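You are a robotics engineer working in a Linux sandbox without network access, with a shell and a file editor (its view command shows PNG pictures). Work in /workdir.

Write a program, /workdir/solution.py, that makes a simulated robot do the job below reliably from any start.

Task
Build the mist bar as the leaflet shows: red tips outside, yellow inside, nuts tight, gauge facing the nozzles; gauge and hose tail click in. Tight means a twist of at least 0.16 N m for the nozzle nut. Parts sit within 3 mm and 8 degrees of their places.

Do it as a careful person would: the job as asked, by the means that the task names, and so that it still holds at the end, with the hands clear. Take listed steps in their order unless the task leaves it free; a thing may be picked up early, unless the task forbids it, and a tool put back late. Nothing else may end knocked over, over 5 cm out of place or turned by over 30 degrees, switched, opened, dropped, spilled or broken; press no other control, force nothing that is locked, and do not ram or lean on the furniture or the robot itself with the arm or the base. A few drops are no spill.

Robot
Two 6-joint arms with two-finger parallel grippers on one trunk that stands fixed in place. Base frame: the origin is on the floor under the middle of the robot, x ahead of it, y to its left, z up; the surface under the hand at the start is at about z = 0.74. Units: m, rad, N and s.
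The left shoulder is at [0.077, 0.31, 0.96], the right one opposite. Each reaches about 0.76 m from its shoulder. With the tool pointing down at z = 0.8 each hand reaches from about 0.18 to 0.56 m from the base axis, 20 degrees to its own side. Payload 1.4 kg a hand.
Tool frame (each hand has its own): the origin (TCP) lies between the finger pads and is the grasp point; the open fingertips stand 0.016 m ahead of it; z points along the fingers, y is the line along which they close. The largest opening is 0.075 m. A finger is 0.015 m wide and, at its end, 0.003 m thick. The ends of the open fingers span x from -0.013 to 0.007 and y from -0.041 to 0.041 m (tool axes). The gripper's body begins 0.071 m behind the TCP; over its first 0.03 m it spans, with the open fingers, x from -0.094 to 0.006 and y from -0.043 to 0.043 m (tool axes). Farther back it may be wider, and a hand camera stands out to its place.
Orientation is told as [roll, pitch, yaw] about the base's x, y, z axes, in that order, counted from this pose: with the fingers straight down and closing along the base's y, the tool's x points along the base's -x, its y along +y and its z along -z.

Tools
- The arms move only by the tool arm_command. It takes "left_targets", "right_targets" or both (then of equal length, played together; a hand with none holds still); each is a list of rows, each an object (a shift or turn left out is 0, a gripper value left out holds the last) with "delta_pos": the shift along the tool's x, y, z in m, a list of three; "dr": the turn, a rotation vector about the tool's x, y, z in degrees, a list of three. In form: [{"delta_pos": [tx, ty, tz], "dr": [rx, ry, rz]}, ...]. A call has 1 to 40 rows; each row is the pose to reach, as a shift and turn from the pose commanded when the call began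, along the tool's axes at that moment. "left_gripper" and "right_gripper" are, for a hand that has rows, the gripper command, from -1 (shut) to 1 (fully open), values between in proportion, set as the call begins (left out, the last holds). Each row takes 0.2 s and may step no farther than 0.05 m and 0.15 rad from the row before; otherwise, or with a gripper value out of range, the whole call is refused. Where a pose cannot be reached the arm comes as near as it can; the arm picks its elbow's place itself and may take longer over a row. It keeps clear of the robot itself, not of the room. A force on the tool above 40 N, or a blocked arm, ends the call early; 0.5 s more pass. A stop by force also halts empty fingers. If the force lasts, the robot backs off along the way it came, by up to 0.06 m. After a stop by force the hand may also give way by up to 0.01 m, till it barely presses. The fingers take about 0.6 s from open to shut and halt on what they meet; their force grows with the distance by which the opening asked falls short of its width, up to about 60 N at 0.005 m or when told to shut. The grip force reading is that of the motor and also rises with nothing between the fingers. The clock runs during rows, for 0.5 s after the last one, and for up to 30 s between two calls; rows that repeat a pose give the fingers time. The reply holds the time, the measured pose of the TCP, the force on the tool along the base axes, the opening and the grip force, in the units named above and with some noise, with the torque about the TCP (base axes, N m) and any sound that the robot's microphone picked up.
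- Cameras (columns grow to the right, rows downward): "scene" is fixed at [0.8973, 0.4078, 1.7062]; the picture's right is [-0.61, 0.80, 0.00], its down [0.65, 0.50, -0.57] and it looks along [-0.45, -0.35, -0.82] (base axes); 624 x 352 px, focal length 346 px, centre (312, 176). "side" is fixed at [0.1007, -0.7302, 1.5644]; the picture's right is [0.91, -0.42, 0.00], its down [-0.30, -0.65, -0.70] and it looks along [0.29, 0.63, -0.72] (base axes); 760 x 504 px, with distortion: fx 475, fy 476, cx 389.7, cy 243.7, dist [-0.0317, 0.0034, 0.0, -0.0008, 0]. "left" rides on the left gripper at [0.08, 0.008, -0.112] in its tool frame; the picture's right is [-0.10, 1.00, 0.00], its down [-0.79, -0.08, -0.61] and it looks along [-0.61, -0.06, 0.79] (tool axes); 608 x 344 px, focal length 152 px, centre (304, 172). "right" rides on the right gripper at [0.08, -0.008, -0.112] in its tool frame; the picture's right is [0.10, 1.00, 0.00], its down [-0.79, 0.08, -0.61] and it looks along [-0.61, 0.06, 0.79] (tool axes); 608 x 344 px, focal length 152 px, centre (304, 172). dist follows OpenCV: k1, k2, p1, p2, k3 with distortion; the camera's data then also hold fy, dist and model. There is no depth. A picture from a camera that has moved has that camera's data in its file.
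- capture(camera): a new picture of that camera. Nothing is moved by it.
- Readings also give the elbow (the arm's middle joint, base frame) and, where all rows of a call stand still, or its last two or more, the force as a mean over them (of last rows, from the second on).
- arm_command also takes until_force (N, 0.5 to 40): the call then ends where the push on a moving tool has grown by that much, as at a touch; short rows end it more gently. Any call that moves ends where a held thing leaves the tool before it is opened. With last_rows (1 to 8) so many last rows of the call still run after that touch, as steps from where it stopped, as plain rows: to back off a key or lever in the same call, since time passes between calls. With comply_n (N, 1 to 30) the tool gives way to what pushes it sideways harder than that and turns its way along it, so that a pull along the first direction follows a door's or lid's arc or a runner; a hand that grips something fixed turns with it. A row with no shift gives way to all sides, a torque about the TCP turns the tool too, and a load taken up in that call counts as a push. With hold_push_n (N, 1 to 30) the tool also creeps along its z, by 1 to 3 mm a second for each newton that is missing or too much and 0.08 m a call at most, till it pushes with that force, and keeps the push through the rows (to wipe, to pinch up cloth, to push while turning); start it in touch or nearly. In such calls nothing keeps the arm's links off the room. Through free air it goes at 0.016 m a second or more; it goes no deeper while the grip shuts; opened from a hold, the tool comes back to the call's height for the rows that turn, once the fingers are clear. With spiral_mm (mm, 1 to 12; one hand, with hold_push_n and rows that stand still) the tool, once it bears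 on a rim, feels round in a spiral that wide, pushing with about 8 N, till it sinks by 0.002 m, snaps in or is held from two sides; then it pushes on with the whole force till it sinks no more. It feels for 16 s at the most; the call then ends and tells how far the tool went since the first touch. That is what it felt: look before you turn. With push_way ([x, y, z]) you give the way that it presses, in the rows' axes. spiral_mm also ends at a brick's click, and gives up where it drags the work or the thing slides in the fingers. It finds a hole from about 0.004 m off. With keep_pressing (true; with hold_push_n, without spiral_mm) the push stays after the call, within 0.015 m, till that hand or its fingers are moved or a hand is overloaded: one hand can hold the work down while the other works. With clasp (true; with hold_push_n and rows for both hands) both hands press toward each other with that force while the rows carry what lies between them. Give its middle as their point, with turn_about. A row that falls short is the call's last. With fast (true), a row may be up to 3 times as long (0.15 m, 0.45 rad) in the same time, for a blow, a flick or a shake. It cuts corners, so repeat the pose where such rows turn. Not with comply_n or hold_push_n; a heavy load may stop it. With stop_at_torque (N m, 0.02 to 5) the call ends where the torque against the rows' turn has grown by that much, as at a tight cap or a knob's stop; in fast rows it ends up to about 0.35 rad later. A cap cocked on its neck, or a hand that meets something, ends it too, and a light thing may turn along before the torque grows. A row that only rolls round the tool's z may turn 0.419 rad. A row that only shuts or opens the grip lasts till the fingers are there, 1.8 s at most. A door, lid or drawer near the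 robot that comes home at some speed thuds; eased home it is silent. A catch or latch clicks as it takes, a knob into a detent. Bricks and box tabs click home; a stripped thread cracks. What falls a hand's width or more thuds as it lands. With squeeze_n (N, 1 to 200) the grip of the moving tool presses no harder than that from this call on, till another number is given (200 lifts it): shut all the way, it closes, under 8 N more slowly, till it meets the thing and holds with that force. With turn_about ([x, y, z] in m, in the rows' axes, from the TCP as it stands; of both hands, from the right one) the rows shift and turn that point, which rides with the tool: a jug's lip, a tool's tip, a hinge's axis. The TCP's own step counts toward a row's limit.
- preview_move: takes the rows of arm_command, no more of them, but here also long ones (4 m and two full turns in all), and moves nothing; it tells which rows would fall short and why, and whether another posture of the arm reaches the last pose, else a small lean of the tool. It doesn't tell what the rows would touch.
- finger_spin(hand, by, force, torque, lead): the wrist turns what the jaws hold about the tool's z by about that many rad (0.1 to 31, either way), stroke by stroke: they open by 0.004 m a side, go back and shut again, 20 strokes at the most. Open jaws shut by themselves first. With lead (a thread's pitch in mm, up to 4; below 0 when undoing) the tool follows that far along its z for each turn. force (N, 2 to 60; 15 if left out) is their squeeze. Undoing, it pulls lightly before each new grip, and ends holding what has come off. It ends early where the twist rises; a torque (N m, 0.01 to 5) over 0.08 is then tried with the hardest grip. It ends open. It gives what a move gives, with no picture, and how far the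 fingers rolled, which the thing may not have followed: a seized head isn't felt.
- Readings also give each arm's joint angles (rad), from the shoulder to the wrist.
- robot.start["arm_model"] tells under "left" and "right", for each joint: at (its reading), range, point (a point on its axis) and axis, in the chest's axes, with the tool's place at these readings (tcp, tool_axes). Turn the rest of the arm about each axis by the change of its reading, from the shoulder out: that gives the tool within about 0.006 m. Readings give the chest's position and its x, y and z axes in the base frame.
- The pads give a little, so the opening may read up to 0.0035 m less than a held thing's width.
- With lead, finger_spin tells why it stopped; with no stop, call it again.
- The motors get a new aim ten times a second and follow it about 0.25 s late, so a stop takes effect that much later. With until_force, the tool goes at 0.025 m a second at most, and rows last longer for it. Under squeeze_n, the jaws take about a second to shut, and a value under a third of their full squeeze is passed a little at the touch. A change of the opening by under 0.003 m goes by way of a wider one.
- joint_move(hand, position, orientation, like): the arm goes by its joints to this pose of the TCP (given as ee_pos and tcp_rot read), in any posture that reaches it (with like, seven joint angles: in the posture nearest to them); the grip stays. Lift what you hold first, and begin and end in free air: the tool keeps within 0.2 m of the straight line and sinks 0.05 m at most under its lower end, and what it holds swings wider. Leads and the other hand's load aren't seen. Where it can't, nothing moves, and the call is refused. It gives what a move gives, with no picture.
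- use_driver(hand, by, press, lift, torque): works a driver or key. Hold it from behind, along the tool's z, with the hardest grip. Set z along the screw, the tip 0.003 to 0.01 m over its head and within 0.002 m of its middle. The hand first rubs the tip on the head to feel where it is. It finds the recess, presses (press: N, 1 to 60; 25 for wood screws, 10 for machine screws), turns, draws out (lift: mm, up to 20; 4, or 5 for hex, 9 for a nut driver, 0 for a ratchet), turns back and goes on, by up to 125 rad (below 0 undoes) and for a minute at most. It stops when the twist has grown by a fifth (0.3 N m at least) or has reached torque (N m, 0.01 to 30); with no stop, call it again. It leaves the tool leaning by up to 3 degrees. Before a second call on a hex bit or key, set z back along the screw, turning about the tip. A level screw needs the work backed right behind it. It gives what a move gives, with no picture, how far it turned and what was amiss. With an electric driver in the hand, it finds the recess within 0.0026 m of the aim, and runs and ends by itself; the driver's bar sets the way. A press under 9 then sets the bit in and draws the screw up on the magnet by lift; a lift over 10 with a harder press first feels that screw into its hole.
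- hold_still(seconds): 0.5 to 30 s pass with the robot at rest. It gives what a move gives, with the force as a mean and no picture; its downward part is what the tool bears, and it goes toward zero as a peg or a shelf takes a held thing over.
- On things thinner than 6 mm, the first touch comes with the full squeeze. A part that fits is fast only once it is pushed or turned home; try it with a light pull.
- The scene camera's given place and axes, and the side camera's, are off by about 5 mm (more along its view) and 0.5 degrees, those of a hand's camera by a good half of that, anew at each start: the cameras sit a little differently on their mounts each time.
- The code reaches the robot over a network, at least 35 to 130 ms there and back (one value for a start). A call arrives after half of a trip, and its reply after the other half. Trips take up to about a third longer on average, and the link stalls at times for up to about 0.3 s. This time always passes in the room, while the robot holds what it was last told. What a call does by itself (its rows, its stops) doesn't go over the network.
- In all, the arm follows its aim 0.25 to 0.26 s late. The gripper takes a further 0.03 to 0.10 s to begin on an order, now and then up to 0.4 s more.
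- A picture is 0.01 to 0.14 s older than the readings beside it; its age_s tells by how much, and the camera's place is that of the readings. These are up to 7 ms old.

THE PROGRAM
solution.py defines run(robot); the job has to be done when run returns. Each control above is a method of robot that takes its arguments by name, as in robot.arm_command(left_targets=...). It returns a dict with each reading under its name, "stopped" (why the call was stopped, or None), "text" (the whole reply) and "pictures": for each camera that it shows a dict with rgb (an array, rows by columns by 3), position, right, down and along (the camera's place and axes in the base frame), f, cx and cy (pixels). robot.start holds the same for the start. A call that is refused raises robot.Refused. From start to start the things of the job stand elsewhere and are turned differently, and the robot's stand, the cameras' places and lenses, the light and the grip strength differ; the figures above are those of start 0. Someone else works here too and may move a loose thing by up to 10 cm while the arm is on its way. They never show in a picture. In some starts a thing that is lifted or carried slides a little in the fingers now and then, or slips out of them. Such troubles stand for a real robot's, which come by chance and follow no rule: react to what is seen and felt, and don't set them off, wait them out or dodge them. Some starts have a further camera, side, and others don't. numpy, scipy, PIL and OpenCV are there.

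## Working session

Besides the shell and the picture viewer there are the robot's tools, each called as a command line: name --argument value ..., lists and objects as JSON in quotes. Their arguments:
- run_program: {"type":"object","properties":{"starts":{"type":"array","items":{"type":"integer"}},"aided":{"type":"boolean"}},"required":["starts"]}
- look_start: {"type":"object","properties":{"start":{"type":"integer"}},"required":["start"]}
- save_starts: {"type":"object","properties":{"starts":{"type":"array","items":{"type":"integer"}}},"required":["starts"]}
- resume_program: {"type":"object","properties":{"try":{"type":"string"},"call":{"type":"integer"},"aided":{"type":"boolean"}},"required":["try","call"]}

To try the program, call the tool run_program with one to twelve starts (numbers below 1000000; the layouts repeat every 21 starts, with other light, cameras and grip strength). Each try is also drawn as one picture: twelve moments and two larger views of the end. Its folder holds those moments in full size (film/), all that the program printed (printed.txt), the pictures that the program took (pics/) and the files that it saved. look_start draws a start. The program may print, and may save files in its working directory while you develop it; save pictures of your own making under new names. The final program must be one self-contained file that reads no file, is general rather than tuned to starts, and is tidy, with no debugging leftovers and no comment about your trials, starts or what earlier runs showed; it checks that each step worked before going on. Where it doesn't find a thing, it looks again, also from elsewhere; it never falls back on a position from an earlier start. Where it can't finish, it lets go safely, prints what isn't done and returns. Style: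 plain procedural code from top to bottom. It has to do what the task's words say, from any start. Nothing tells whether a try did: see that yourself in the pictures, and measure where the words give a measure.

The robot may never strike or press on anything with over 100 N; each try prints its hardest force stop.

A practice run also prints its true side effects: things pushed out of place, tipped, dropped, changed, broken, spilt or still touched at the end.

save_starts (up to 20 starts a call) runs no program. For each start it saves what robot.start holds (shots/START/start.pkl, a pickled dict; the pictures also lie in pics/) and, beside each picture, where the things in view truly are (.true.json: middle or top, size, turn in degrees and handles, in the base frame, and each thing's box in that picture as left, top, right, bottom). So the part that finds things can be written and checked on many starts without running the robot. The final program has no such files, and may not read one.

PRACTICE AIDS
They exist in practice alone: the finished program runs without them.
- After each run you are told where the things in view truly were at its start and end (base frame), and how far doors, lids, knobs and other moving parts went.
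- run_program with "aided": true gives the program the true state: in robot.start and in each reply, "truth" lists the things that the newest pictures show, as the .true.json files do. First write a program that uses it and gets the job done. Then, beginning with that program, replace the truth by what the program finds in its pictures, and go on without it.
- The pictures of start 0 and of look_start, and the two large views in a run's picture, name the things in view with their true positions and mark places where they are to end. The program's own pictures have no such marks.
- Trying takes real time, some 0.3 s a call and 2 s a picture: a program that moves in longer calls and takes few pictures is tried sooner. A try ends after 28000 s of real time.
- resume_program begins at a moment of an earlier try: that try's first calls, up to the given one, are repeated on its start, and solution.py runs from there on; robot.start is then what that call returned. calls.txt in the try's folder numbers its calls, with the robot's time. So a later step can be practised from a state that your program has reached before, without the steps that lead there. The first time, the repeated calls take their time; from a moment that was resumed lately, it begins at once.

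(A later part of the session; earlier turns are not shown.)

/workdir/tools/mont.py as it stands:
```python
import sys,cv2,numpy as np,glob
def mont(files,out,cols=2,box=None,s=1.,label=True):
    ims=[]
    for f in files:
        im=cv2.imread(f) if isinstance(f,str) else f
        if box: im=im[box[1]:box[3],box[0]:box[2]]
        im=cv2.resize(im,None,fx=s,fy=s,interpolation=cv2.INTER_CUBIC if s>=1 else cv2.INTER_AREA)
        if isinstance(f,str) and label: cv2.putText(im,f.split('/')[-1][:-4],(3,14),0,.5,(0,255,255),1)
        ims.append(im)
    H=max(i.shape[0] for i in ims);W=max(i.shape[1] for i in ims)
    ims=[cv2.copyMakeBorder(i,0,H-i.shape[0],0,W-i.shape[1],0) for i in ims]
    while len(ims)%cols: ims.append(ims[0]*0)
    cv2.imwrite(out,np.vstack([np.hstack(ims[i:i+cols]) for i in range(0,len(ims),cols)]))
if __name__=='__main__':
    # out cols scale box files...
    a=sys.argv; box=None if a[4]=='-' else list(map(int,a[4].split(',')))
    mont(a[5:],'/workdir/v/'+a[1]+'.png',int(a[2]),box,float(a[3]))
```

```bash
cd /workdir; cat src/e_move.py src/g_plan.py src/y_run.py src/z_debug.py
```

```text
# ---------------------------------------------------------------- moving

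TRUNK = [block(0, 0, 135, 420, 860, 905), rod(70, 0, 1500)] + [
    rod(50, 905, 1000, None, 60, y) for y in (-300, 300)]
RUN_UP = np.array([.012, 0, 0, 0, .015, .015])
SIDE = {"left": 1, "right": -1}


def hand_shape(w, hand, gap, load=True):
    """Spheres that outline a hand with its camera and its load: rows of x, y, z, radius."""
    spheres = []
    for side, s in itertools.product((-1, 1), (0, .07, .16, .28, .43, .6, .8, 1)):
        tip, root = finger(side, gap).reshape(2, 2, 2, 3)
        back, front = tip + s * (root - tip)
        spheres += [(*p, .004 * s) for p in np.linspace(back, front, int(3 + 4 * s)).reshape(-1, 3)]
    spheres += [(x, y, -.085, .017) for x in (-.08, -.056, -.032, -.008) for y in (-.03, 0, .03)]
    spheres += [(-.044, 0, z, .038) for z in (-.11, -.14, -.17)]
    spheres += [(x, 0, -.112, .012) for x in (0, .02, .04, .06)]
    spheres += [(.088, .008 * SIDE[hand], -.122, .018)]
    part = w.arm[hand].part
    if load and part:
        spheres += [(*p, 0) for p in corners(placed(part.grasp, KINDS[part.kind].body))]
    return np.array(spheres)


def obstacles(w, without=None):
    solids = TRUNK + w.furniture + placed(manifold_pose(w.x), MANIFOLD + fitted_solids(w))
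    return solids + [s for p in w.parts if p is not without for s in placed(p.T, KINDS[p.kind].body)]


def clearance(poses, shape, solids):
    """Free room, up to 3 cm, round a shape at each of the poses."""
    points = apply_all(poses, shape[:, :3]).reshape(-1, 3)
    order = np.argsort(points[:, 1])
    ys, room = points[order, 1], points[:, 2] - TABLE
    for solid in solids:
        middle, reach = solid.T[:3, 3], np.abs(solid.T[:3, :3]) @ solid.half + .06
        near = order[slice(*np.searchsorted(ys, [middle[1] - reach[1], middle[1] + reach[1]]))]
        near = near[(np.abs(points[near] - middle) < reach).all(1)]
        if len(near):
            room[near] = np.minimum(room[near], distance(solid, points[near]))
    return np.minimum((room.reshape(*poses.shape[:-2], len(shape)) - shape[:, 3]).min(-1), .03)


def leeway(q):
    """How far joint angles are from their limits."""
    return np.minimum(q - LOW, HIGH - q).min(-1)


def explain(hand, told, q):
    """The joint angles near the coarse reading q that give the finer reading of the pose."""
    scale = np.repeat([1e4, 2.5e3], 3)
    J = jacobian(hand, q) * scale[:, None]
    error = unshift(inv(forward(hand, q)) @ told) * scale
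    return q + np.linalg.solve(J.T @ J + np.eye(6) / .0015 ** 2, J.T @ error)


def read(w, reply):
    w.reply = reply
    w.heard += str(reply.get("heard") or "")
    for hand, arm in w.arm.items():
        q = np.array(reply[hand + "_joint angles"])[[0, 1, 3, 4, 5, 6]] - [0, 0, 0, 0, np.pi / 2, 0]
        q[[0, 4, 5]] *= -SIDE[hand]
        turned = Rotation.from_euler("xyz", reply[hand + "_tcp_rot"]).as_matrix()
        arm.told = frame(reply[hand + "_ee_pos"], turned) @ DOWN
        arm.q, arm.gap = explain(hand, arm.told, q), reply[hand + "_finger_gap"]


def command(w, hand, aims, opening=None, **options):
    """Sends joint aims as rows; False if the arm was stopped or fell short."""
    arm, rows = w.arm[hand], []
    for a, b in zip([arm.aim] + list(aims), aims):
        for n in itertools.count(1):
            q = np.clip(np.linspace(a, b, n + 1), LOW + .002, HIGH - .002)
            T = forward(hand, q)
            steps = unshift(inv(T[:-1]) @ T[1:])
            if norm(steps[:, :3]).max() < .04 and norm(steps[:, 3:]).max() < .135:
                break
        rows += list(q[1:])
    if opening is not None:
        options[hand + "_gripper"] = opening / .0375 - 1
    for k in range(0, len(rows), 40):
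        q = np.array(rows[k:k + 40])
        options[hand + "_targets"] = [
            {"delta_pos": d[:3].tolist(), "dr": np.degrees(d[3:]).tolist()}
            for d in unshift(inv(forward(hand, arm.aim)) @ forward(hand, q))]
        read(w, w.robot.arm_command(**options))
        arm.aim = q[-1]
        note_call(w, hand, options)  #D
        if w.reply["stopped"] or any("out of reach" in key for key in w.reply):
            arm.aim, arm.adrift = arm.q, True
            return False
    return True


def anchor(w, hand):
    """Makes the commanded pose known again, as it is not after a stop."""
    arm, reply = w.arm[hand], w.reply
    aim = arm.q
    T = forward(hand, aim) @ DOWN
    try:
        read(w, w.robot.joint_move(
            hand=hand, position=T[:3, 3].tolist(), like=list(reply[hand + "_joint angles"]),
            orientation=Rotation.from_matrix(T[:3, :3]).as_euler("xyz").tolist()))
        arm.aim, arm.adrift = aim, bool(w.reply["stopped"])
    except w.robot.Refused:
        arm.adrift = True
    log("   anchor", hand, arm.adrift, ((arm.q - aim) * 1e3).round(1))  #D


def follow(w, hand, path, opening=None, learn=0., **options):
    """Leads the joints along a path, each aimed ahead by as much as it is known to trail."""
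    arm = w.arm[hand]
    lead, last, way, aims = arm.aim - arm.q, arm.q, np.full(6, -1), []
    for q in path:
        moves = np.abs(q - last) > 7e-4
        way = np.where(moves, q > last, way)
        lead = np.where(moves, arm.trail[way, range(6)], lead)
        last = np.where(moves, q, last)
        aims.append(q + lead)
    arrived = command(w, hand, aims, opening, **options)
    note_follow(w, hand, path, lead, way, learn)  #D
    if arrived:
        j = np.flatnonzero(way >= 0)
        arm.trail[way[j], j] = np.clip(lead + learn * np.clip(path[-1] - arm.q, -.01, .01), -.04, .04)[j]
    return arrived


def within_limits(w, hand, poses):
    return list(np.clip(joints_for(w, hand, poses), LOW, HIGH))


def vertical(w, hand, T, z0, z1, step):
    """Joint path from z0 to z1 above the pose T."""
    heights = np.linspace(z0, z1, int(np.ceil(abs(z1 - z0) / step + 1e-6)) + 1)[1:]
    return within_limits(w, hand, up(heights) @ T)


def run_up(w, hand, T):
    """A short joint path into T that always takes up the joints' play from the same side."""
    shares = np.array([1, 1, .66, .33, 0])
    return list(within_limits(w, hand, up(.007 * shares) @ T) + np.outer(shares, RUN_UP))


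def rise(w, hand, height, opening=None, step=.01):
    return follow(w, hand, vertical(w, hand, tool(w, hand), 0, height, step), opening)


def grip(w, hand, opening, rows=3, **options):
    command(w, hand, [w.arm[hand].aim] * rows, opening, **options)
    return w.arm[hand].gap


def raised(w, hand, q, height):
    """Joint angles that lift the tool from where q has it, drawn in if it must be."""
    T = tool_pose(w.x, hand, q)
    back = np.outer([0, .01, .03, .06, .1], [-np.cos(q[0]), -np.sin(q[0]), 0])
    options = joints_for(w, hand, frame(back) @ up(height) @ T)
    return np.clip(options[np.argmax(options[:, 2] >= min(q[2], LOW[2]) - 1e-6)], LOW, HIGH)


def travel(w, hand, T, opening=None):
    """Takes a hand to the pose T along the lowest way that is clear."""
    arm = w.arm[hand]
    if w.busy not in (None, hand):
        park(w, w.busy)
    w.busy = hand
    if arm.adrift:
        anchor(w, hand)
    ending, solids = run_up(w, hand, T), obstacles(w)
    shape, ways = hand_shape(w, hand, max(arm.gap, opening or 0)), []
    ends = np.array([arm.q, ending[0]])
    poses = tool_pose(w.x, hand, ends)
    need = min(.016, clearance(poses, shape, solids).min() - .002)
    for level in poses[:, 2, 3].min() + np.array([0, .02, .04, .06, .08, .11, .15, .2]):
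        a, b = (raised(w, hand, q, max(0, level - z)) for q, z in zip(ends, poses[:, 2, 3]))
        tucked = np.r_[(a[0] + b[0]) / 2, 0, 1.7, .9, 0, 0]
        for way in ([a, a, b], [a, a, tucked, b])[:1 + (len(ways) > 4)]:
            stops = [arm.q] + way + ending[:1]
            dense = np.vstack([np.linspace(p, q, int(np.abs(p - q).max() / .025) + 2)
                               for p, q in zip(stops, stops[1:])])
            ways.append((clearance(tool_pose(w.x, hand, dense), shape, solids).min(), way))
        room, way = max(ways, key=lambda entry: entry[0])
        if room >= need:
            break
    if room < max(need, .002): log("   TIGHT way", hand, round(room, 4), round(need, 4))  #D
    return follow(w, hand, way[1:] + ending[1:] if np.allclose(way[-1], ending[0], atol=1e-3)
                  else way + ending, opening, learn=.3)


def watch_pose(hand, swing, radius, height, tilt):
    swing *= SIDE[hand]
    return pinch([*BASE[hand][:2] + radius * np.array([np.cos(swing), np.sin(swing)]),
                  TABLE + height], swing, tilt)


def park(w, hand):
    travel(w, hand, watch_pose(hand, .7, .26, .21, .1))
    w.busy = None


def look(w, camera, search=False):
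    """Takes a picture, and refines the calibration if the manifold shows in it."""
    view = develop(camera, w.robot.capture(camera=camera)["pictures"][camera])
    view.manifold, view.bare = None, view.free
    if camera in HANDS:
        arm = w.arm[camera]
        view.mount = arm.mount
        view.q = arm.q = explain(camera, view.told @ inv(arm.mount), arm.q)
        from_tool = inv(camera_pose(w.x, view)) @ tool(w, camera)
        palm = corners([block(-44, 0, 52, 55, -100, -69), rod(33, -140, -100, None, -44)])
        for points in (finger(-1, arm.gap), finger(1, arm.gap), palm):
            blot(view, view.bare, apply(from_tool, points))
        view.free = cv2.erode(view.bare, np.ones((7, 7)))
        for solid in placed(arm.part.grasp, KINDS[arm.part.kind].body) if arm.part else []:
            blot(view, view.free, apply(from_tool, corners([solid])))
    note_view(w, view)  #D
    calibrate(w, view, search)
    return view


# ---------------------------------------------------------------- looking closely

WATCH = ([(swing, .27, .22, .08) for swing in (.7, .25, -.25, -.75)]
         + [(swing, .45, .19, .38) for swing in (-.7, -.3, .1, .55)])


def viewpoints(w, hand, target, heights, backs):
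    """Reachable tool poses that show a point clear of the fingers, and the camera's places."""
    turned, tilt, height, back, aside = (axis.ravel() for axis in np.meshgrid(
        np.arange(-1.25, 1.3, .25), np.arange(.05, 1.1, .2), heights, backs, (-.07, 0, .07)))
    heading = bearing(hand, target) + turned
    poses = (frame(target) @ turn("z", heading) @ pinch(np.c_[-back, aside, height], 0, tilt))
    cameras = poses @ w.arm[hand].mount
    x, y, z = apply_all(inv(cameras), target[None])[:, 0].T
    good = ((leeway(joints_for(w, hand, poses)) > .06) & (np.abs(x) < 1.1 * z)
            & (y > -.85 * z) & (y < -.25 * z))
    return poses[good], cameras[good, :3, 3]


def look_from_best(w, hand, poses, worth, search=False):
    """Takes a picture from the worthiest of the poses that has room."""
    solids, shape = obstacles(w), hand_shape(w, hand, w.arm[hand].gap)
    for some in np.array_split(poses[np.argsort(-worth)], len(poses) // 40 + 1):
        roomy = some[clearance(some, shape, solids) > .02]
        if len(roomy):
            travel(w, hand, roomy[0])
            break
    return look(w, hand, search)


def study_manifold(w, hand, count):
    """Calibrates an arm by looking at the manifold in postures that differ widely."""
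    views = []
    for _ in range(count):
        target = apply(manifold_pose(w.x), [0, 0, .05])
        poses, eyes = viewpoints(w, hand, target, (.08, .13), (0, .05, .1))
        q = joints_for(w, hand, poses) * [2, 1, 1, 1, 1, .5]
        novelty = np.min([norm(q - v.q * [2, 1, 1, 1, 1, .5]) for v in views or [w.arm[hand]]], 0)
        views.append(look_from_best(w, hand, poses, novelty - 8 * norm(eyes - target), True))
    return views


def survey(w):
    """Looks over the whole table with all cameras and finds what is on it."""
    views = []
    for hand in HANDS:
        for swing, *posture in WATCH:
            travel(w, hand, watch_pose(hand, swing + .2 * np.sin(2 * w.surveys), *posture), .01)
            views.append(look(w, hand, True))
        park(w, hand)
    views += [look(w, camera, True) for camera in w.fixed]
    w.surveys += 1
    if all(view.manifold is None for view in views):
        return
    wanted = [kind for step, (kind, _) in enumerate(STEPS) if step not in w.fitted]
    for closer in (True, False):
        for view in views:
            view.pose = camera_pose(w.x, view)
        find_furniture(w, views)
        find_parts(w, views, wanted)
        note_parts(w)  #D
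        if not closer or w.calibrated and len(w.parts) == len(wanted):
            break
        for hand in HANDS[::-1]:
            views += study_manifold(w, hand, 3 if w.calibrated else 7)
        w.calibrated = True


def dial_side(views, T):
    """Positive if the gauge at T shows its dial toward its -y, negative if toward its +y."""
    steps = np.stack(np.meshgrid(*[np.linspace(-.019, .019, 39)] * 2), -1)
    evidence = 0
    for view in views:
        eye = apply(inv(T), view.pose[:3, 3]) - [0, 0, .054]
        facing = -eye[1] / norm(eye)
        face = apply(T, steps @ [[1, 0, 0], [0, 0, 1]] + [0, -.011 * np.sign(facing), .054])
        usable = in_sight(view, face) & (norm(steps) < .017)
        if abs(facing) > .35 and usable.sum() > 500:
            light = np.log(sample(view.tones, pixels(view, apply(inv(view.pose), face)))[..., 0] + 8)
            ink = (cv2.morphologyEx(light, cv2.MORPH_BLACKHAT, np.ones((9, 9))))[usable]
            log("   dial", view.index, round(facing, 2), np.percentile(ink, [50, 90, 98]).round(3))  #D
            evidence += facing * np.clip(np.percentile(ink, 98) / .15 - 1, -1, 1)
    return evidence


def refine(w, part, views, sigma, widths):
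    """Fits a part afresh near where it is believed to be; False if it is not there."""
    spec, others = KINDS[part.kind], screens(w, views, mark(part), part)
    wobble = .001 if part.upright else 25 * sigma
    if part.upright:
        yaw = np.arctan2(part.T[1, 0], part.T[0, 0])
        part.T = frame(mark(part)) @ turn("z", yaw) @ up(-spec.mark)
    doubt = doubt_at(inv(part.T) @ frame(mark(part)), [sigma] * 3, wobble, wobble, 25 * sigma)
    found = fit(views, spec.body, part.T, doubt, widths, others)
    share = overlap(views[-1:], part.kind, found.T, others)
    log("   refine", part.kind, "%.2f %.2f" % (found.score, share), ((found.T - part.T)[:3, 3] * 1e3).round(1))  #D
    if share > .3:
        part.T = found.T
    return share > .3


def inspect(w, hand, part):
    """Measures a part from close by, from two or more sides; False if it is not there."""
    views, gauge = [], part.kind == "gauge"
    for _ in range(5):
        target = apply(part.T, [0, 0, .04]) if gauge else mark(part)
        poses, eyes = viewpoints(w, hand, target, (.045, .07, .1), (-.02, .02, .06, .11))
        reach = norm(eyes - target)
        way = (eyes - target) / reach[:, None]
        worth = -6 * np.maximum(reach, .13) + .6 * np.minimum(way[:, 2], .65)
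        worth -= .1 * norm(joints_for(w, hand, poses) - w.arm[hand].q)
        worth -= (entry(obstacles(w, part), mark(part), eyes - mark(part)) < 1).any(0)
        before = np.array([view.pose[:3, 3] for view in views] or [BASE[hand] + [0, 0, .2]]) - target
        worth += np.minimum(norm(way[:, None] - before / norm(before)[:, None]).min(1), .8 if views else .4)
        worth += gauge * np.minimum(np.abs(way @ part.T[:3, 1]), .65) * 2
        views.append(look_from_best(w, hand, poses, worth))
        for view in views:
            view.pose = camera_pose(w.x, view)
        if len(views) < 2:
            continue
        found = locate(w, part.kind, views, mark(part), part)
        log("   locate", part.kind, "%.2f %.2f %.2f" % (found.merit, found.score, found.overlap), round(np.degrees(lean(found.T))), versus(w, found))  #D
        if found.overlap > .35:
            part.T, part.upright, part.views = found.T, found.upright, views
            side = dial_side(views, part.T) if gauge else 1
            part.T = part.T @ turn("z", np.pi * (side < 0))
            if found.merit > 1.3 - .1 * len(views) and (abs(side) > .2 or len(views) == 5):
                return True
        elif len(views) > 2:
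            break
    return False


# ---------------------------------------------------------------- planning grasps

TILTS = np.radians(np.r_[-65:40:5, 40:76:2, 80:101:5])
AWKWARD = (np.maximum(TILTS - .35, 0) / .55) ** 2 + (np.minimum(TILTS - .2, 0) / .7) ** 2
JAW_PLAY = .016


def grasps(kind):
    """Tool poses in a part's frame, by side and tilt."""
    sides = np.linspace(0, 2 * np.pi, 4 if kind == "gauge" else 36, endpoint=False)
    return pinch([0, 0, KINDS[kind].hold], sides[:, None], TILTS)


def width_of(kind, grasp):
    """How wide a part is between the fingers of the tool at the pose grasp in its frame."""
    return KINDS[kind].widths[-1 if abs(grasp[0, 1]) > .7 else 0]


def off_surface(w, poses, point):
    """The poses, raised as far as keeps the fingertips off the surface under a point."""
    lowest = apply_all(poses, finger(1, 0)[:4])[..., 2].min(-1)
    return up(np.maximum(surface(w, point) + .0012 - lowest, 0)) @ poses


def effort(w, hand, poses, gap, solids):
    """A cost for each tool pose: low with room and reach to spare, inf without."""
    q, above = joints_for(w, hand, poses), up(.035) @ poses
    slack = np.minimum(leeway(q), leeway(joints_for(w, hand, above)))
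    shape, cost = hand_shape(w, hand, gap, load=False), np.full(slack.shape, np.inf)
    ok = (slack > .015) & (apply_all(poses, shape[-1:, :3])[..., 0, 2] > TABLE)
    tips, body = shape[shape[:, 2] > -.01], shape[shape[:, 2] <= -.01]
    near = clearance(poses[ok], tips, solids)
    room = clearance(np.stack([poses[ok], above[ok]]), body, solids).min(0)
    cost[ok] = np.where((room > 0) & (near > -.003), 3 * np.exp(-near / .002) + 3 * np.exp(-room / .005)
                        + 2 * np.exp(-slack[ok] / .15) + .2 * (q[ok][:, 4:] ** 2).sum(1), np.inf)
    return cost


def efforts(w, part, T):
    """The cost of each grasp of a part at the pose T, by hand, side and tilt."""
    solids, widths, poses = obstacles(w, part), KINDS[part.kind].widths, T @ grasps(part.kind)
    lifted = off_surface(w, poses, apply(T, [0, 0, KINDS[part.kind].hold]))
    extra = 400 * (lifted - poses)[..., 2, 3] + 20 * poses[..., 2, 1] ** 2
    cost = np.full((2,) + extra.shape, np.inf)
    for (i, hand), (k, width) in itertools.product(enumerate(HANDS), enumerate(widths)):
        some = (extra < 5) & (np.arange(len(poses)) % len(widths) == k)[:, None]
        cost[i, some] = extra[some] + effort(w, hand, lifted[some], width + JAW_PLAY, solids)
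    return cost


def free_spots(w, part):
    """Open places on the table or a board, handy for one arm or for both."""
    room, points = w.table, GRID + [0, 0, .012]
    for solid in obstacles(w, part):
        if any(np.allclose(solid.T, board.T) for board in w.boards):
            edge = (np.abs(apply(inv(solid.T), points)) - solid.half)[..., :2].max(-1)
            room = np.minimum(room, 2 * np.abs(edge))
        else:
            room = np.minimum(room, distance(solid, points) * (1.6 if solid.T[2, 3] < TABLE + .015
                                                               and not solid.colour else 1))
    room = np.where(room > .045, np.minimum(room, .08), -np.inf)
    left, right = (norm((GRID - BASE[hand])[..., :2]) for hand in HANDS)
    return [GRID[cell] for reach, count in ((left, 2), (right, 2), (np.maximum(left, right), 4))
            for cell in peaks(room - .3 * np.abs(reach - .4) - .03 * norm(GRID - mark(part)), .07, -1, count)]


def route(w, part, seat):
    """The first leg of the easiest way to a seat: a hand, its grasp, and a stopover if any."""
    first = efforts(w, part, part.T)
    for hand, T in part.troubles:
        unlike = norm(((part.T @ grasps(part.kind))[..., :3, :3] - T[:3, :3]).reshape(*first.shape[1:], 9))
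        first[HANDS.index(hand)] += 1.5 * np.exp(-(unlike / .5) ** 2)
    if not np.isfinite(first).any():
        return None
    stops, tables = [part.T, None], [first, efforts(w, part, manifold_pose(w.x) @ seat) + AWKWARD]
    gauge, yaws = part.kind == "gauge", np.arange(12) * np.pi / 6
    standing = [(yaw, 0) for yaw in (yaws if gauge else [0])]
    toll = 7 if gauge else 4
    for ways, enough in (([], toll + 2), (standing, 2 * toll + 7),
                         ([(yaw, KINDS[part.kind].lying) for yaw in yaws], np.inf)):
        for spot, way in itertools.product(free_spots(w, part) if ways else [], ways):
            stops.append(resting(w, part.kind, spot, *way))
            tables.append(efforts(w, part, stops[-1]) + toll / 2)
        costs = np.array([t if gauge else t.min(1, keepdims=True) for t in tables])
        legs = np.array([(c + costs).min((1, 2, 3)) for c in costs])
        rest = np.where(np.arange(len(stops)) == 1, 0, np.inf)
        for _ in range(3):
            rest[2:] = (legs + rest).min(1)[2:]
        if (legs[0] + rest).min() < enough:
            stop = np.argmin(legs[0] + rest)
            i, side, tilt = np.unravel_index(np.argmin(first + costs[stop]), first.shape)
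            log("   route", part.kind, HANDS[i], "tilt", round(np.degrees(TILTS[tilt])), "cost %.1f %.1f" % (first[i, side, tilt], (legs[0] + rest).min()), "" if stop == 1 else ("VIA", stops[stop][:3, 3].round(3), round(np.degrees(lean(stops[stop])))))  #D
            return Record(hand=HANDS[i], grasp=grasps(part.kind)[side, tilt], stop=stops[stop])
    return None


# ---------------------------------------------------------------- the job

def begin(robot):
    """The program's picture of the world, before it has looked round."""
    w = Record(robot=robot, x=np.zeros(45), furniture=[], parts=[], mirages=[], fitted={},
               busy=None, heard="", surveys=0, calibrated=False,
               P=spread(ARM_DOUBT, ARM_DOUBT, CAMERA_DOUBT, CAMERA_DOUBT, PLACE_DOUBT),
               fixed=[c for c in ("scene", "side") if c in robot.start["pictures"]],
               arm={hand: Record(trail=np.array([-FRICTION, FRICTION]), part=None, adrift=True)
                    for hand in HANDS})
    w.x[SLOT["manifold"]] = -5                      # out of the way until it has been seen
    read(w, robot.start)
    for hand, arm in w.arm.items():
        arm.aim = arm.q
        arm.mount = inv(arm.told) @ develop(hand, robot.start["pictures"][hand]).told
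    return w




# ======================================================== debugging only
import pickle, time, traceback, sys
np.set_printoptions(precision=4, suppress=True, linewidth=200)
DBG = Record(views=[], calls=[], follows=[], truth=[], clock=0., t0=time.time(), out=None, quiet=False, name='', tl=[])
TRUE_NAMES = {'nozzle strainer': 'strainer', 'red spray tip': 'red tip', 'yellow spray tip': 'yellow tip', 'nozzle nut': 'nut', 'hose tail': 'hose tail', 'pressure gauge': 'gauge'}
HALF = {'strainer': .0155, 'red tip': .009, 'yellow tip': .009, 'nut': .011, 'hose tail': .028, 'gauge': .0395}

def log(*a):
    if DBG.quiet: return
    print('%4.0f' % DBG.clock, *a, file=DBG.out or sys.stdout, flush=True)

class Spy:
    def __init__(s, robot):
        s.robot = robot; s.start = robot.start; s.Refused = robot.Refused
        DBG.truth = robot.start.get('truth') or []; DBG.out = open('out.txt', 'w'); DBG.t0 = time.time()
    def __getattr__(s, name):
        def call(**k):
            r = getattr(s.robot, name)(**k)
            DBG.truth = r.get('truth') or DBG.truth; DBG.clock = r.get('clock', DBG.clock)
            return r
        return call

def note_call(w, hand, options):
    r = w.reply
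    ex = {k: v for k, v in r.items() if not k.startswith(('left_', 'right_', 'chest', 'text', 'truth', 'pictures', 'clock', 'stop')) and 'allow a turn' not in k}
    if ex or r['stopped']: log('   !', hand, r['stopped'], ex, r[hand + '_ft_force'])
    DBG.calls.append(dict(hand=hand, aim=w.arm[hand].aim, q=w.arm[hand].q, clock=r['clock'], F=r[hand + '_ft_force'], M=r[hand + '_torque'], gap=w.arm[hand].gap))

def note_follow(w, hand, path, lead, way, learn):
    DBG.follows.append(dict(hand=hand, path=np.array(path), lead=lead, way=way, learn=learn, q=w.arm[hand].q, clock=DBG.clock))

def note_view(w, view):
    view.index = len(DBG.views)
    d = {k: v for k, v in vars(view).items() if k not in ('rgb', 'tones', 'maps', 'free', 'bare')}
    d.update(png=cv2.imencode('.png', view.rgb)[1], free=np.packbits(view.free > .5), bare=np.packbits(view.bare > .5), truth=DBG.truth, clock=DBG.clock, x=w.x.copy(), P=w.P.astype(np.float32), name=sys._getframe(2).f_code.co_name, fitted=dict(w.fitted), parts=[(p.kind, p.T) for p in w.parts], furniture=w.furniture)
    if view.camera in HANDS:
        a = w.arm[view.camera]; d.update(aim=a.aim, gap=a.gap, held=(a.part.kind, a.part.grasp) if a.part else None)
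    DBG.views.append(d)

def dump():
    pickle.dump(dict(views=DBG.views, calls=DBG.calls, follows=DBG.follows), open('dbg.pkl', 'wb'))
    print('sim %.0f s, real %.0f s, cpu %.0f s, %d views, %d calls' % (DBG.clock, time.time() - DBG.t0, time.process_time(), len(DBG.views), len(DBG.calls)))

def true_near(w, kind, point):
    m = [t for t in DBG.truth if 'manif' in t['name']]
    if m: DBG.man = m[0]
    m = getattr(DBG, 'man', None)
    T = [t for t in DBG.truth if TRUE_NAMES.get(t['name']) == kind]
    if not m or not T: return None
    off = np.r_[w.x[42:44] - m['centre'][:2], 0]
    t = min(T, key=lambda t: norm(t['centre'] + off - point))
    return dict(t, c=t['centre'] + off, rel=apply(inv(manifold_pose(w.x)), t['centre'] + off), m=m)

def versus(w, part, T=None):
    c = apply(part.T if T is None else T, [0, 0, HALF[part.kind]]); t = true_near(w, part.kind, c)
    return 'err %s tilt %s yaw %s' % (((c - t['c']) * 1e3).round(1), t['tilt'], t['yaw']) if t else ''

def seated(w, kind, seat):
    c = apply(seat, [0, 0, HALF[kind]]); t = true_near(w, kind, apply(manifold_pose(w.x), c))
    return 'TRUE %s tilt %s yaw %s man %s %s' % (((t['rel'] - c) * 1e3).round(1), t['tilt'], t['yaw'], t['m']['centre'][:2], t['m']['yaw']) if t else ''

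def note_parts(w):
    log('parts', len(w.parts), ' '.join('%s%.1f@%.3f,%.3f/%d' % (p.kind[0], p.merit, *mark(p)[:2], np.degrees(lean(p.T))) for p in w.parts))
```

```bash
cd /workdir; cat src/f_survey.py; cat tools/build.py tools/sub.py tools/lib.py
```

```text
# ---------------------------------------------------------------- finding things

CELL = .004
GRID = np.stack(np.meshgrid(np.arange(.1, 1, CELL), np.arange(-.85, .85, CELL), [TABLE]), -1)[:, :, 0]
ON_TABLE = spread(.008, .008, .001, .003, .003, .04)


def from_above(views, colours, height):
    """For each colour, the share of the views that show it at a height over each cell."""
    points, total, votes = GRID + [0, 0, height], 200., dict.fromkeys(colours, 0.)
    for view in views:
        seen = apply(inv(view.pose), points)
        uv, weight = pixels(view, seen), in_sight(view, points) * view.K[0, 0] / norm(seen)
        total = total + weight
        for colour in colours:
            votes[colour] = votes[colour] + weight * sample(view.maps[colour], uv)
    return {colour: (vote / total).astype(np.float32) for colour, vote in votes.items()}


def peaks(score, apart, least, most):
    """Cells of a map that are the best within a distance, the best first."""
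    score, found = score.copy(), []
    while score.max() > least and len(found) < most:
        found.append(np.unravel_index(score.argmax(), score.shape))
        score[norm(GRID - GRID[found[-1]]) < apart] = -np.inf
    return found


def footprints(wood, patches, yaws, least):
    """Poses at which patches (weight, x0, x1, y0, y1) of bare and covered table fit best."""
    span = np.arange(-70, 71) * CELL
    across, along = np.meshgrid(span, span)
    scores = []
    for yaw in yaws:
        x, y = across * np.cos(yaw) + along * np.sin(yaw), along * np.cos(yaw) - across * np.sin(yaw)
        masks = [(x > x0) & (x < x1) & (y > y0) & (y < y1) for _, x0, x1, y0, y1 in patches]
        kernel = sum(patch[0] * mask / mask.sum() for patch, mask in zip(patches, masks))
        scores.append(cv2.filter2D(wood, -1, kernel, borderType=cv2.BORDER_CONSTANT))
    best = np.argmax(scores, 0)
    return [frame(GRID[cell]) @ turn("z", yaws[best[cell]])
            for cell in peaks(np.max(scores, 0), .08, least, 6)]


def find_furniture(w, views):
    """Finds the table's outline, the leaflet, and the two boards with their holders."""
    wood = from_above(views, ["wood"], .004)["wood"]
    _, labels, stats, _ = cv2.connectedComponentsWithStats((wood > .6).astype(np.uint8))
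    bare = labels == 1 + stats[1:, cv2.CC_STAT_AREA].argmax()
    hull = cv2.convexHull(cv2.findNonZero(bare.astype(np.uint8)))
    top = cv2.fillConvexPoly(np.zeros(bare.shape, np.uint8), hull, 1)
    w.table = cv2.distanceTransform(top, cv2.DIST_L2, 5) * CELL     # distance from its edge

    patches = [(1, -.21, .21, -.02, 0), (-1.6, -.21, .21, 0, .03),
               (.3, -.23, -.21, 0, .02), (.3, .21, .23, 0, .02)]
    leaflets = [fit(views, LEAFLET, T, 2 * ON_TABLE, (5, 3, 2, 1.2))
                for T in footprints(wood, patches, np.radians(np.arange(-160, -20, 2.5)), .4)]
    w.leaflet = placed(max(leaflets, key=lambda f: f.score).T, LEAFLET) if leaflets else []

    w.furniture, w.boards = list(w.leaflet), []
    patches = [(-1, -.13, .13, -.13, .13)]
    for a, b in ((.13, .15), (-.15, -.13)):
        patches += [(.25, a, b, -.13, .13), (.25, -.13, .13, a, b)]
    boards = [fit(views, BOARD, T, ON_TABLE, (3, 2, 1.2))
              for T in footprints(wood, patches, np.radians(np.arange(0, 90, 3)), .3)]
    for board in sorted(boards, key=lambda b: -b.score):
        middle = board.T[:3, 3]
        if (board.score > .35 and all(distance(s, middle) > .09 for s in w.boards)
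                and all(distance(s, middle + [0, 0, .17]) > .1 for s in w.leaflet)):
            options = [(fit(views, BOARD + rings, T, ON_TABLE / 9, (1,)), rings)
                       for T in board.T @ turn("z", np.arange(4) * np.pi / 2) for rings in HOLDERS]
            board, rings = max(options, key=lambda o: (o[0].score - .2) * o[0].count)
            w.boards += placed(board.T, BOARD)
            w.furniture += placed(board.T, BOARD + rings)
    log("furniture", len(w.leaflet), len(w.boards), len(w.furniture))  #D


def surface(w, point):
    on_board = any(distance(s, np.array([*point[:2], TABLE + .004])) < 0 for s in w.boards)
    return TABLE + .008 * on_board


def resting(w, kind, point, yaw, tipped=0):
    """Pose of a part, tipped by so many degrees, that rests with its mark over a point."""
    T = turn("z", yaw) @ turn("x", np.radians(tipped)) @ up(-KINDS[kind].mark)
    return frame([*point[:2], surface(w, point) - corners(placed(T, KINDS[kind].body))[:, 2].min()]) @ T


def mark(part):
    return apply(part.T, [0, 0, KINDS[part.kind].mark])


def window(view, point, radius):
    """Pixels of a round patch about a point, and their distance from it in radii."""
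    seen = apply(inv(view.pose), point)
    u = np.cross(seen, [0, 1, 0])
    axes = np.array([u, np.cross(seen, u)])
    steps = np.stack(np.meshgrid(*[np.linspace(-1, 1, 41)] * 2), -1).reshape(-1, 2)
    steps = steps[norm(steps) <= 1]
    patch = seen + radius * steps @ (axes / norm(axes)[:, None])
    usable = in_sight(view, apply(view.pose, patch))
    return pixels(view, patch)[usable], norm(steps)[usable]


def colour_middle(views, colour, point):
    """Triangulates the middle of the patch of a colour that lies near a point."""
    for radius in (.026, .02, .02):
        A, b = np.eye(3) * .02, point * .02
        for view in views:
            uv, off = window(view, point, radius)
            weight = sample(view.maps[colour], uv) * (1 - off ** 4) if len(uv) else off
            if weight.sum() > 20:
                d = rays(view, weight @ uv / weight.sum())
                across = np.eye(3) - np.outer(d, d) / (d @ d)
                A, b = A + across, b + across @ view.pose[:3, 3]
        point = np.linalg.solve(A, b)
    return point


def overlap(views, kind, T, others):
    """How well the colour that a part would show at T matches the views, from 0 to 1."""
    spec, shares = KINDS[kind], []
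    solids = placed(T, spec.body)
    for view in views:
        uv, _ = window(view, apply(T, [0, 0, spec.mark]), .024 if kind == "nut" else .02)
        if len(uv):
            depth = entry(solids + others, view.pose[:3, 3], rays(view, uv))
            first = np.where(np.isfinite(depth.min(0)), depth.argmin(0), -1)
            due = np.isin(first, [i for i, s in enumerate(solids) if s.colour == spec.colour])
            shown = sample(view.maps[spec.colour], uv)
            shares.append((2 * shown[due].sum(), due.sum() + shown[due | (first < 0)].sum()))
    both, either = np.sum(shares + [(0, 30)], 0)
    return both / either


def screens(w, views, point, without=None):
    """The solids that may hide something at a point from the views."""
    sight = np.vstack([np.linspace(point, view.pose[:3, 3], 30) for view in views])
    return [s for s in obstacles(w, without) if distance(s, sight).min() < .025]


def locate(w, kind, views, point, without=None):
    """Finds how a part near a point stands, leans or lies."""
    spec, others = KINDS[kind], screens(w, views, point, without)
    point, yaws = colour_middle(views, spec.colour, point), np.arange(12) * np.pi / 6
    perched = min(distance(s, point) for s in placed(manifold_pose(w.x), MANIFOLD)) < .03
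    ways = [(yaw, 0, .02, 0) for yaw in yaws[:6 if kind == "gauge" else 1]]
    ways += [(yaw, spec.lying, .06, .04) for yaw in yaws]
    if kind != "gauge":
        ways += [(0, 180, .02, .06)] + [(yaw, 40, .3, .07) for yaw in yaws[::2]]
    results = []
    for yaw, tipped, wobble, unlikely in ways:
        T = resting(w, kind, point, yaw, tipped)
        start = up(point[2] - apply(T, [0, 0, spec.mark])[2]) @ T
        doubt = doubt_at(inv(start) @ frame(point), .005, .005, .005, wobble, wobble, .25)
        found = fit(views, spec.body, start if perched else T, doubt, (3, 1.8, 1), others, start)
        found.kind, found.overlap = kind, overlap(views, kind, found.T, others)
        afloat = corners(placed(found.T, spec.body))[:, 2].min() - surface(w, point)
        afloat = min(afloat, 0) if perched else afloat
        found.merit = found.score + found.overlap - unlikely - min(.2, 1500 * afloat ** 2)
        found.upright, found.troubles = tipped == 0 and not perched, []
        results.append(found)
    return max(results, key=lambda found: found.merit)


def find_parts(w, views, wanted):
    """Finds the loose parts; wanted lists the kind of each."""
    manifold, masked = placed(manifold_pose(w.x), MANIFOLD + fitted_solids(w)), []
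    for view in views:
        free = np.ones_like(view.free)
        for solid in w.leaflet + [s for s in manifold if s.round or s.colour]:
            blot(view, free, apply(inv(view.pose), corners([solid])))
        masked.append(within(view, view.free * cv2.erode(free, np.ones((3, 3)))))
    colours, heights = sorted({KINDS[kind].colour for kind in wanted}), np.arange(.008, .06, .009)
    layers, found, w.parts = [from_above(masked, colours, h) for h in heights], [], []
    for colour in colours:
        blur, tried = 2 if colour == "black" else 1, []
        votes = np.array([cv2.GaussianBlur(layer[colour], (0, 0), blur) for layer in layers])
        for cell in peaks(votes.max(0) * (w.table > 0), .02, .08, 50):
            point = GRID[cell] + [0, 0, heights[votes.argmax(0)[cell]]]
            seen = [(view, apply(inv(view.pose), [point])) for view in masked if in_sight(view, [point])]
            seen.sort(key=lambda s: -s[0].K[0, 0] / norm(s[1][0])
                      * (.2 + sample(s[0].maps[colour], pixels(*s))[0]))
            best = [view for view, _ in seen[:4]]
            point = colour_middle(best, colour, point)
            if len(best) > 1 and len(tried) < 14 and all(norm(point - p) > .012 for p in tried):
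                tried.append(point)
                found += [locate(w, kind, best, point) for kind in sorted(set(wanted))
                          if KINDS[kind].colour == colour]
    DBG.found = found  #D
    for part in sorted(found, key=lambda p: -p.merit - (p.kind == "hose tail")):
        taken = manifold + [s for p in w.parts for s in placed(p.T, KINDS[p.kind].body)]
        if (part.merit > .7 and sum(p.kind == part.kind for p in w.parts) < wanted.count(part.kind)
                and min(distance(s, mark(part)) for s in taken) > .003
                and all(kind != part.kind or norm(mark(part) - p) > .012 for kind, p in w.mirages)):
            w.parts.append(part)


import glob,sys,re
def source(debug=True):
    s=''.join(open(f).read() for f in sorted(glob.glob('/workdir/src/[a-y]_*.py')))
    if not debug: s=''.join(l for l in s.splitlines(True) if not l.rstrip().endswith('#D'))
    return s.rstrip()+'\n'
if __name__=='__main__':
    mode=sys.argv[1] if len(sys.argv)>1 else 'lib'
    dbg=open('/workdir/src/z_debug.py').read()
    open('/workdir/dev/S.py','w').write(source()+dbg)
    if mode=='final': open('/workdir/solution.py','w').write(source(False))
    elif mode!='lib': open('/workdir/solution.py','w').write(source()+dbg+(open(mode).read() if mode!='debug' else ''))
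import glob
def sub(a,b,n=1):
    F=[f for f in glob.glob('/workdir/src/*.py') if a in open(f).read()]
    assert len(F)==1 and open(F[0]).read().count(a)==n,(F,a)
    s=open(F[0]).read();open(F[0],'w').write(s.replace(a,b))
def redef(text):
    """replace top-level functions by name"""
    import re
    for body in re.split(r'\n(?=def )','\n'+text.strip('\n'))[1:]:
        name=re.match(r'def (\w+)',body)[1];pat=re.compile(r'^def %s\(.*?(?=\n\n\n\S|\n*\Z)'%name,re.S|re.M)
        F=[f for f in glob.glob('/workdir/src/*.py') if pat.search(open(f).read())];assert len(F)==1,(name,F)
        s=open(F[0]).read();open(F[0],'w').write(pat.sub(lambda m:body.rstrip('\n'),s,1))
import os; os.environ["OPENBLAS_NUM_THREADS"]="1"
import sys,json,glob,pickle,time; sys.path.insert(0,'/workdir/dev'); sys.path.insert(0,'/workdir/tools')
import S
from S import *
from mont import mont
np.set_printoptions(precision=4,suppress=True,linewidth=190)
NAMES={'nozzle strainer':'strainer','red spray tip':'red tip','yellow spray tip':'yellow tip','nozzle nut':'nut','hose tail':'hose tail','pressure gauge':'gauge'}
HALF={'strainer':.0155,'red tip':.009,'yellow tip':.009,'nut':.011,'hose tail':.028,'gauge':.0395}
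def truth(s):
    T={}
    for f in glob.glob(f'/workdir/shots/{s}/pics/*.true.json'):
        for t in json.load(open(f))['things']: T[(t['name'],tuple(t['centre']))]=t
    return list(T.values())
def start(s): return pickle.load(open(f'/workdir/shots/{s}/start.pkl','rb'))
def draw(view,solids,size=300,pad=10,dots=True,text='',box=None):
    uv=outline(view,solids,[])[1];H,W=view.rgb.shape[:2]
    al=pixels(view,apply(inv(view.pose),corners(solids)))
    x0,y0,x1,y1=box or (*np.clip(al.min(0)-pad,0,[W-9,H-9]).astype(int),*np.clip(al.max(0)+pad,9,[W,H]).astype(int))
    s=min(size/(x1-x0),size/(y1-y0))
    im=cv2.resize(view.rgb[y0:y1,x0:x1,::-1],None,fx=s,fy=s,interpolation=cv2.INTER_CUBIC)
    for u in uv if dots else (): cv2.circle(im,tuple((((u-[x0,y0]+.5)*s-.5)*8).round().astype(int).tolist()),8,(255,0,255),-1,cv2.LINE_AA,3)
    cv2.putText(im,text,(3,13),0,.45,(0,255,255),1)
    return im
def thaw(d):
    rgb=cv2.imdecode(d['png'],1);sm=cv2.GaussianBlur(rgb.astype(np.float32),(0,0),.6)
    un=lambda b:np.unpackbits(b)[:rgb.size//3].reshape(rgb.shape[:2]).astype(np.float32)
    v=Record(**{**d,'free':un(d['free']),'bare':un(d['bare'])},rgb=rgb,tones=sm@OPPONENT.T,maps=colour_maps(sm));v.pose=camera_pose(v.x,v);return v
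def load(run): return pickle.load(open(f'/workdir/runs/{run}/dbg.pkl','rb'))
def world(s=0):
    return begin(Record(start=start(s%21)))
def surveyed(run,n=18):
    D=load(run);w=world();V=[thaw(d) for d in D['views'][:n]];q=DBG.quiet;DBG.quiet=True
    for v in V: calibrate(w,v,True)
    for v in V: v.pose=camera_pose(w.x,v)
    DBG.quiet=q;T={(t['name'],tuple(t['centre'])):t for v in V for t in v.truth}.values()
    m=[t for t in T if 'manif' in t['name']][0]
    A=manifold_pose(w.x)@inv(frame([*m['centre'][:2],TABLE])@turn('z',np.radians(m['yaw'])))
    return w,V,[dict(t,c=apply(A,t['centre']),T=A@frame(t['centre'])@turn('z',np.radians(t['yaw']))) for t in T]
cv2.setNumThreads(1)
```

```bash
cd /workdir; cat dev/m_survey.py; wc -l dev/x1.py dev/x0.py; sed -n 1,200p dev/x1.py | cut -c1-220
```

```text
def run(robot):
    w = begin(Spy(robot))
    try:
        for hand in HANDS: park(w, hand)
        for c in w.fixed: look(w, c, True)
        for hand in HANDS:
            for a in [(s,.27,.22,.08) for s in (.7,.25,-.25,-.75)]+[(s,.45,.19,.38) for s in (-.7,-.3,.1,.55)]:
                travel(w, hand, watch_pose(hand,*a), .01); look(w, hand, True)
        print(w.x[42:], [(t['centre'],np.radians(t['yaw']).round(3)) for t in robot.start['truth'] if 'manif' in t['name']])
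    finally: dump()
   88 dev/x1.py
   85 dev/x0.py
  173 total
from v0 import *
FR=np.array([6,14,13,12,8,7])*1e-3
def P(*a): print(*a,file=open('out.txt','a'))
class Y(X):
    def __init__(s,robot,key=None):
        super().__init__(robot);C=pickle.load(open('/workdir/dev/cal.pkl','rb'))
        s.cal=list(C.values())[key] if key is not None else C[min(C,key=lambda k:np.linalg.norm(np.array(k)-robot.start['left_ee_pos']))]
        s.lag={h:np.array([-FR,FR]) for h in BASE};s.T={}
    def q(s,h):
        q=ik(h,*pose(s.r,h));return joints(s.r,h) if q is None else q
    def tcp(s,h):
        p,R=fk(h,s.q(h)+s.cal[h][:6]);return p+s.cal[h][12:15],R
    def raw(s,h,poses,grip=None,**kw):
        for k in range(0,len(poses),40):
            p0,Ra=s.cmd[h]
            a={h+'_targets':[dict(delta_pos=(Ra.T@(p-p0)).tolist(),dr=np.degrees(rotvec(Ra.T@R)).tolist()) for p,R in poses[k:k+40]]}
            if grip is not None: a[h+'_gripper']=grip/.0375-1
            r=s.r=s.robot.arm_command(**a,**kw); s.cmd[h]=poses[k:k+40][-1]
            s.moves.append((h,s.cmd[h],{k:v for k,v in r.items() if k not in('text','pictures')}))
            ex=s.extra()
            if ex or r['stopped']: P('   !',r['stopped'],ex)
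            if r['stopped'] or any('out of reach' in k for k in ex): s.cmd[h]=pose(r,h); return False
        return True
    def extra(s): return {k:v for k,v in s.r.items() if not k.startswith(('left_','right_','chest','text','truth','pictures','clock','stop')) and 'allow a turn' not in k}
    def track(s,h,Q,grip=None,learn=True,**kw):
        q0=s.q(h);c=ik(h,*s.cmd[h]);c=q0 if c is None else c;off=c-q0;prev=q0;rows=[];last=c
        for q in Q:
            d=q-prev;mv=np.abs(d)>7e-4;off=np.where(mv,np.where(d>0,s.lag[h][1],s.lag[h][0]),off);prev=np.where(mv,q,prev)
            t=np.clip(q+off,LO+.002,HI-.002);t[2]=max(t[2],.3);n=1
            while True:
                Ps=[fk(h,last+(t-last)*i/n) for i in range(n+1)]
                if all(np.linalg.norm(a[0]-b[0])<.04 and np.linalg.norm(rotvec(a[1].T@b[1]))<.13 for a,b in zip(Ps,Ps[1:])): break
                n+=1
            rows+=Ps[1:];last=t
        ok=s.raw(h,rows,grip,**kw)
        if ok and learn:
            q=s.q(h);d=q-q0
            for j in range(6):
                if abs(d[j])>.002 or abs(Q[-1][j]-q0[j])>7e-4:
                    k=int(Q[-1][j]>q0[j]);s.lag[h][k,j]=np.clip(off[j]+.35*(Q[-1][j]-q[j]),-.04,.04)
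        return ok
    def tq(s,h,p,R):
        global LO
        import x0;lo,hi=x0.LO,x0.HI;x0.LO,x0.HI=lo+s.cal[h][:6],hi+s.cal[h][:6]
        q=ik(h,np.array(p,float)-s.cal[h][12:15],R);x0.LO,x0.HI=lo,hi
        if q is None: raise Exception(f'unreachable {h} {p}')
        return q-s.cal[h][:6]
    def J(s,h,p,R,grip=None,**kw): s.T[h]=(np.array(p,float),R);return s.track(h,[s.tq(h,p,R)],grip,**kw)
    def L(s,h,p,R=None,grip=None,step=.01,n=1,tol=.0005,**kw):
        p0,Ra=s.T[h];R=Ra if R is None else R;p=np.array(p,float);w=rotvec(Ra.T@R);s.T[h]=(p,R)
        m=int(max(np.linalg.norm(p-p0)/step,np.linalg.norm(w)/.1))+1
        ok=s.track(h,[s.tq(h,p0+(p-p0)*i/m,Ra@rot(w*i/m)) for i in range(1,m+1)],grip,**kw);E=[s.tcp(h)[0]-p]
        while ok and len(E)<n and np.linalg.norm(E[-1])>tol:
            ok=s.track(h,[s.tq(h,p,R)]);E.append(s.tcp(h)[0]-p)
        return (np.array(E)*1e3).round(1).tolist()
    def fine(s,h,n=4,tol=.0004):
        p=s.T[h][0];E=[]
        for i in range(n+1):
            e=(p-s.tcp(h)[0]);E.append((-e*1e3).round(1).tolist())
            if np.linalg.norm(e[:2])<tol or i==n: break
            q=s.q(h);Jm=np.array([(fk(h,q+np.eye(6)[j]*1e-4)[0]-fk(h,q)[0])[:2]*1e4 for j in(3,4)]).T
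            q[3:5]+=np.linalg.solve(Jm,e[:2]);s.track(h,[q])
        s.T[h]=s.tcp(h)
        return E
    def wiggle(s,h,p,rad,turns=2,**kw):
        R=s.T[h][1];Q=[];q=s.tq(h,p,R);Jm=np.array([(fk(h,q+np.eye(6)[j]*1e-4)[0]-fk(h,q)[0])[:2]*1e4 for j in(3,4)]).T;n=8*turns
        for i in range(1,n+1):
            t=q.copy();t[3:5]+=np.linalg.solve(Jm,rad*(.3+.7*i/n)*np.array([np.cos(i*np.pi/4),np.sin(i*np.pi/4)]));Q.append(t)
        s.track(h,Q+[q],learn=False,**kw);s.T[h]=(p,R);return ((s.tcp(h)[0]-p)*1e3).round(1)
    def resync(s,h):
        p,rpy=s.r[h+'_ee_pos'],s.r[h+'_tcp_rot'];c=pose(s.r,h)
        s.r=s.robot.joint_move(hand=h,position=p,orientation=rpy,like=s.r[h+'_joint angles']);s.cmd[h]=c;s.T[h]=s.tcp(h)
        if s.extra() or s.r['stopped']: P('resync',s.extra(),s.r['stopped'])
    def G(s,h,w,rows=3,**kw):
        s.raw(h,[s.cmd[h]]*rows,w,**kw);return s.r[h+'_finger_gap'],s.r[h+'_finger_force']
    def FT(s,h): return s.r[h+'_ft_force'],s.r[h+'_torque']
    def pick(s,h,name,near,R,dz,sq=20,w=.04):
        c=np.array(s.true(name,near)[0][0]);p=c+[0,0,dz]-R[:,2]*.011
        s.J(h,[*p[:2],.86],R,w);s.L(h,p+[0,0,.03],n=2);e=s.L(h,p,n=4);s.cap(h,'pre')
        g=s.G(h,0,6,squeeze_n=sq);s.cap(h,'held');a=s.true(name,c);s.L(h,[*p[:2],.86]);s.cap(h,'up')
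        P('pick',name,c,e,g,a,s.true(name,s.tcp(h)[0]),s.tcp(h)[0])
        return p-c
def jacob(h,q): 
    p,R=fk(h,q);o=[]
    for j in range(6):
        a,B=fk(h,q+np.eye(6)[j]*1e-5);o.append(np.r_[a-p,rotvec(B@R.T)]*1e5)
    return np.array(o).T
KP=np.array([80,80,80,10,10,10.])
```

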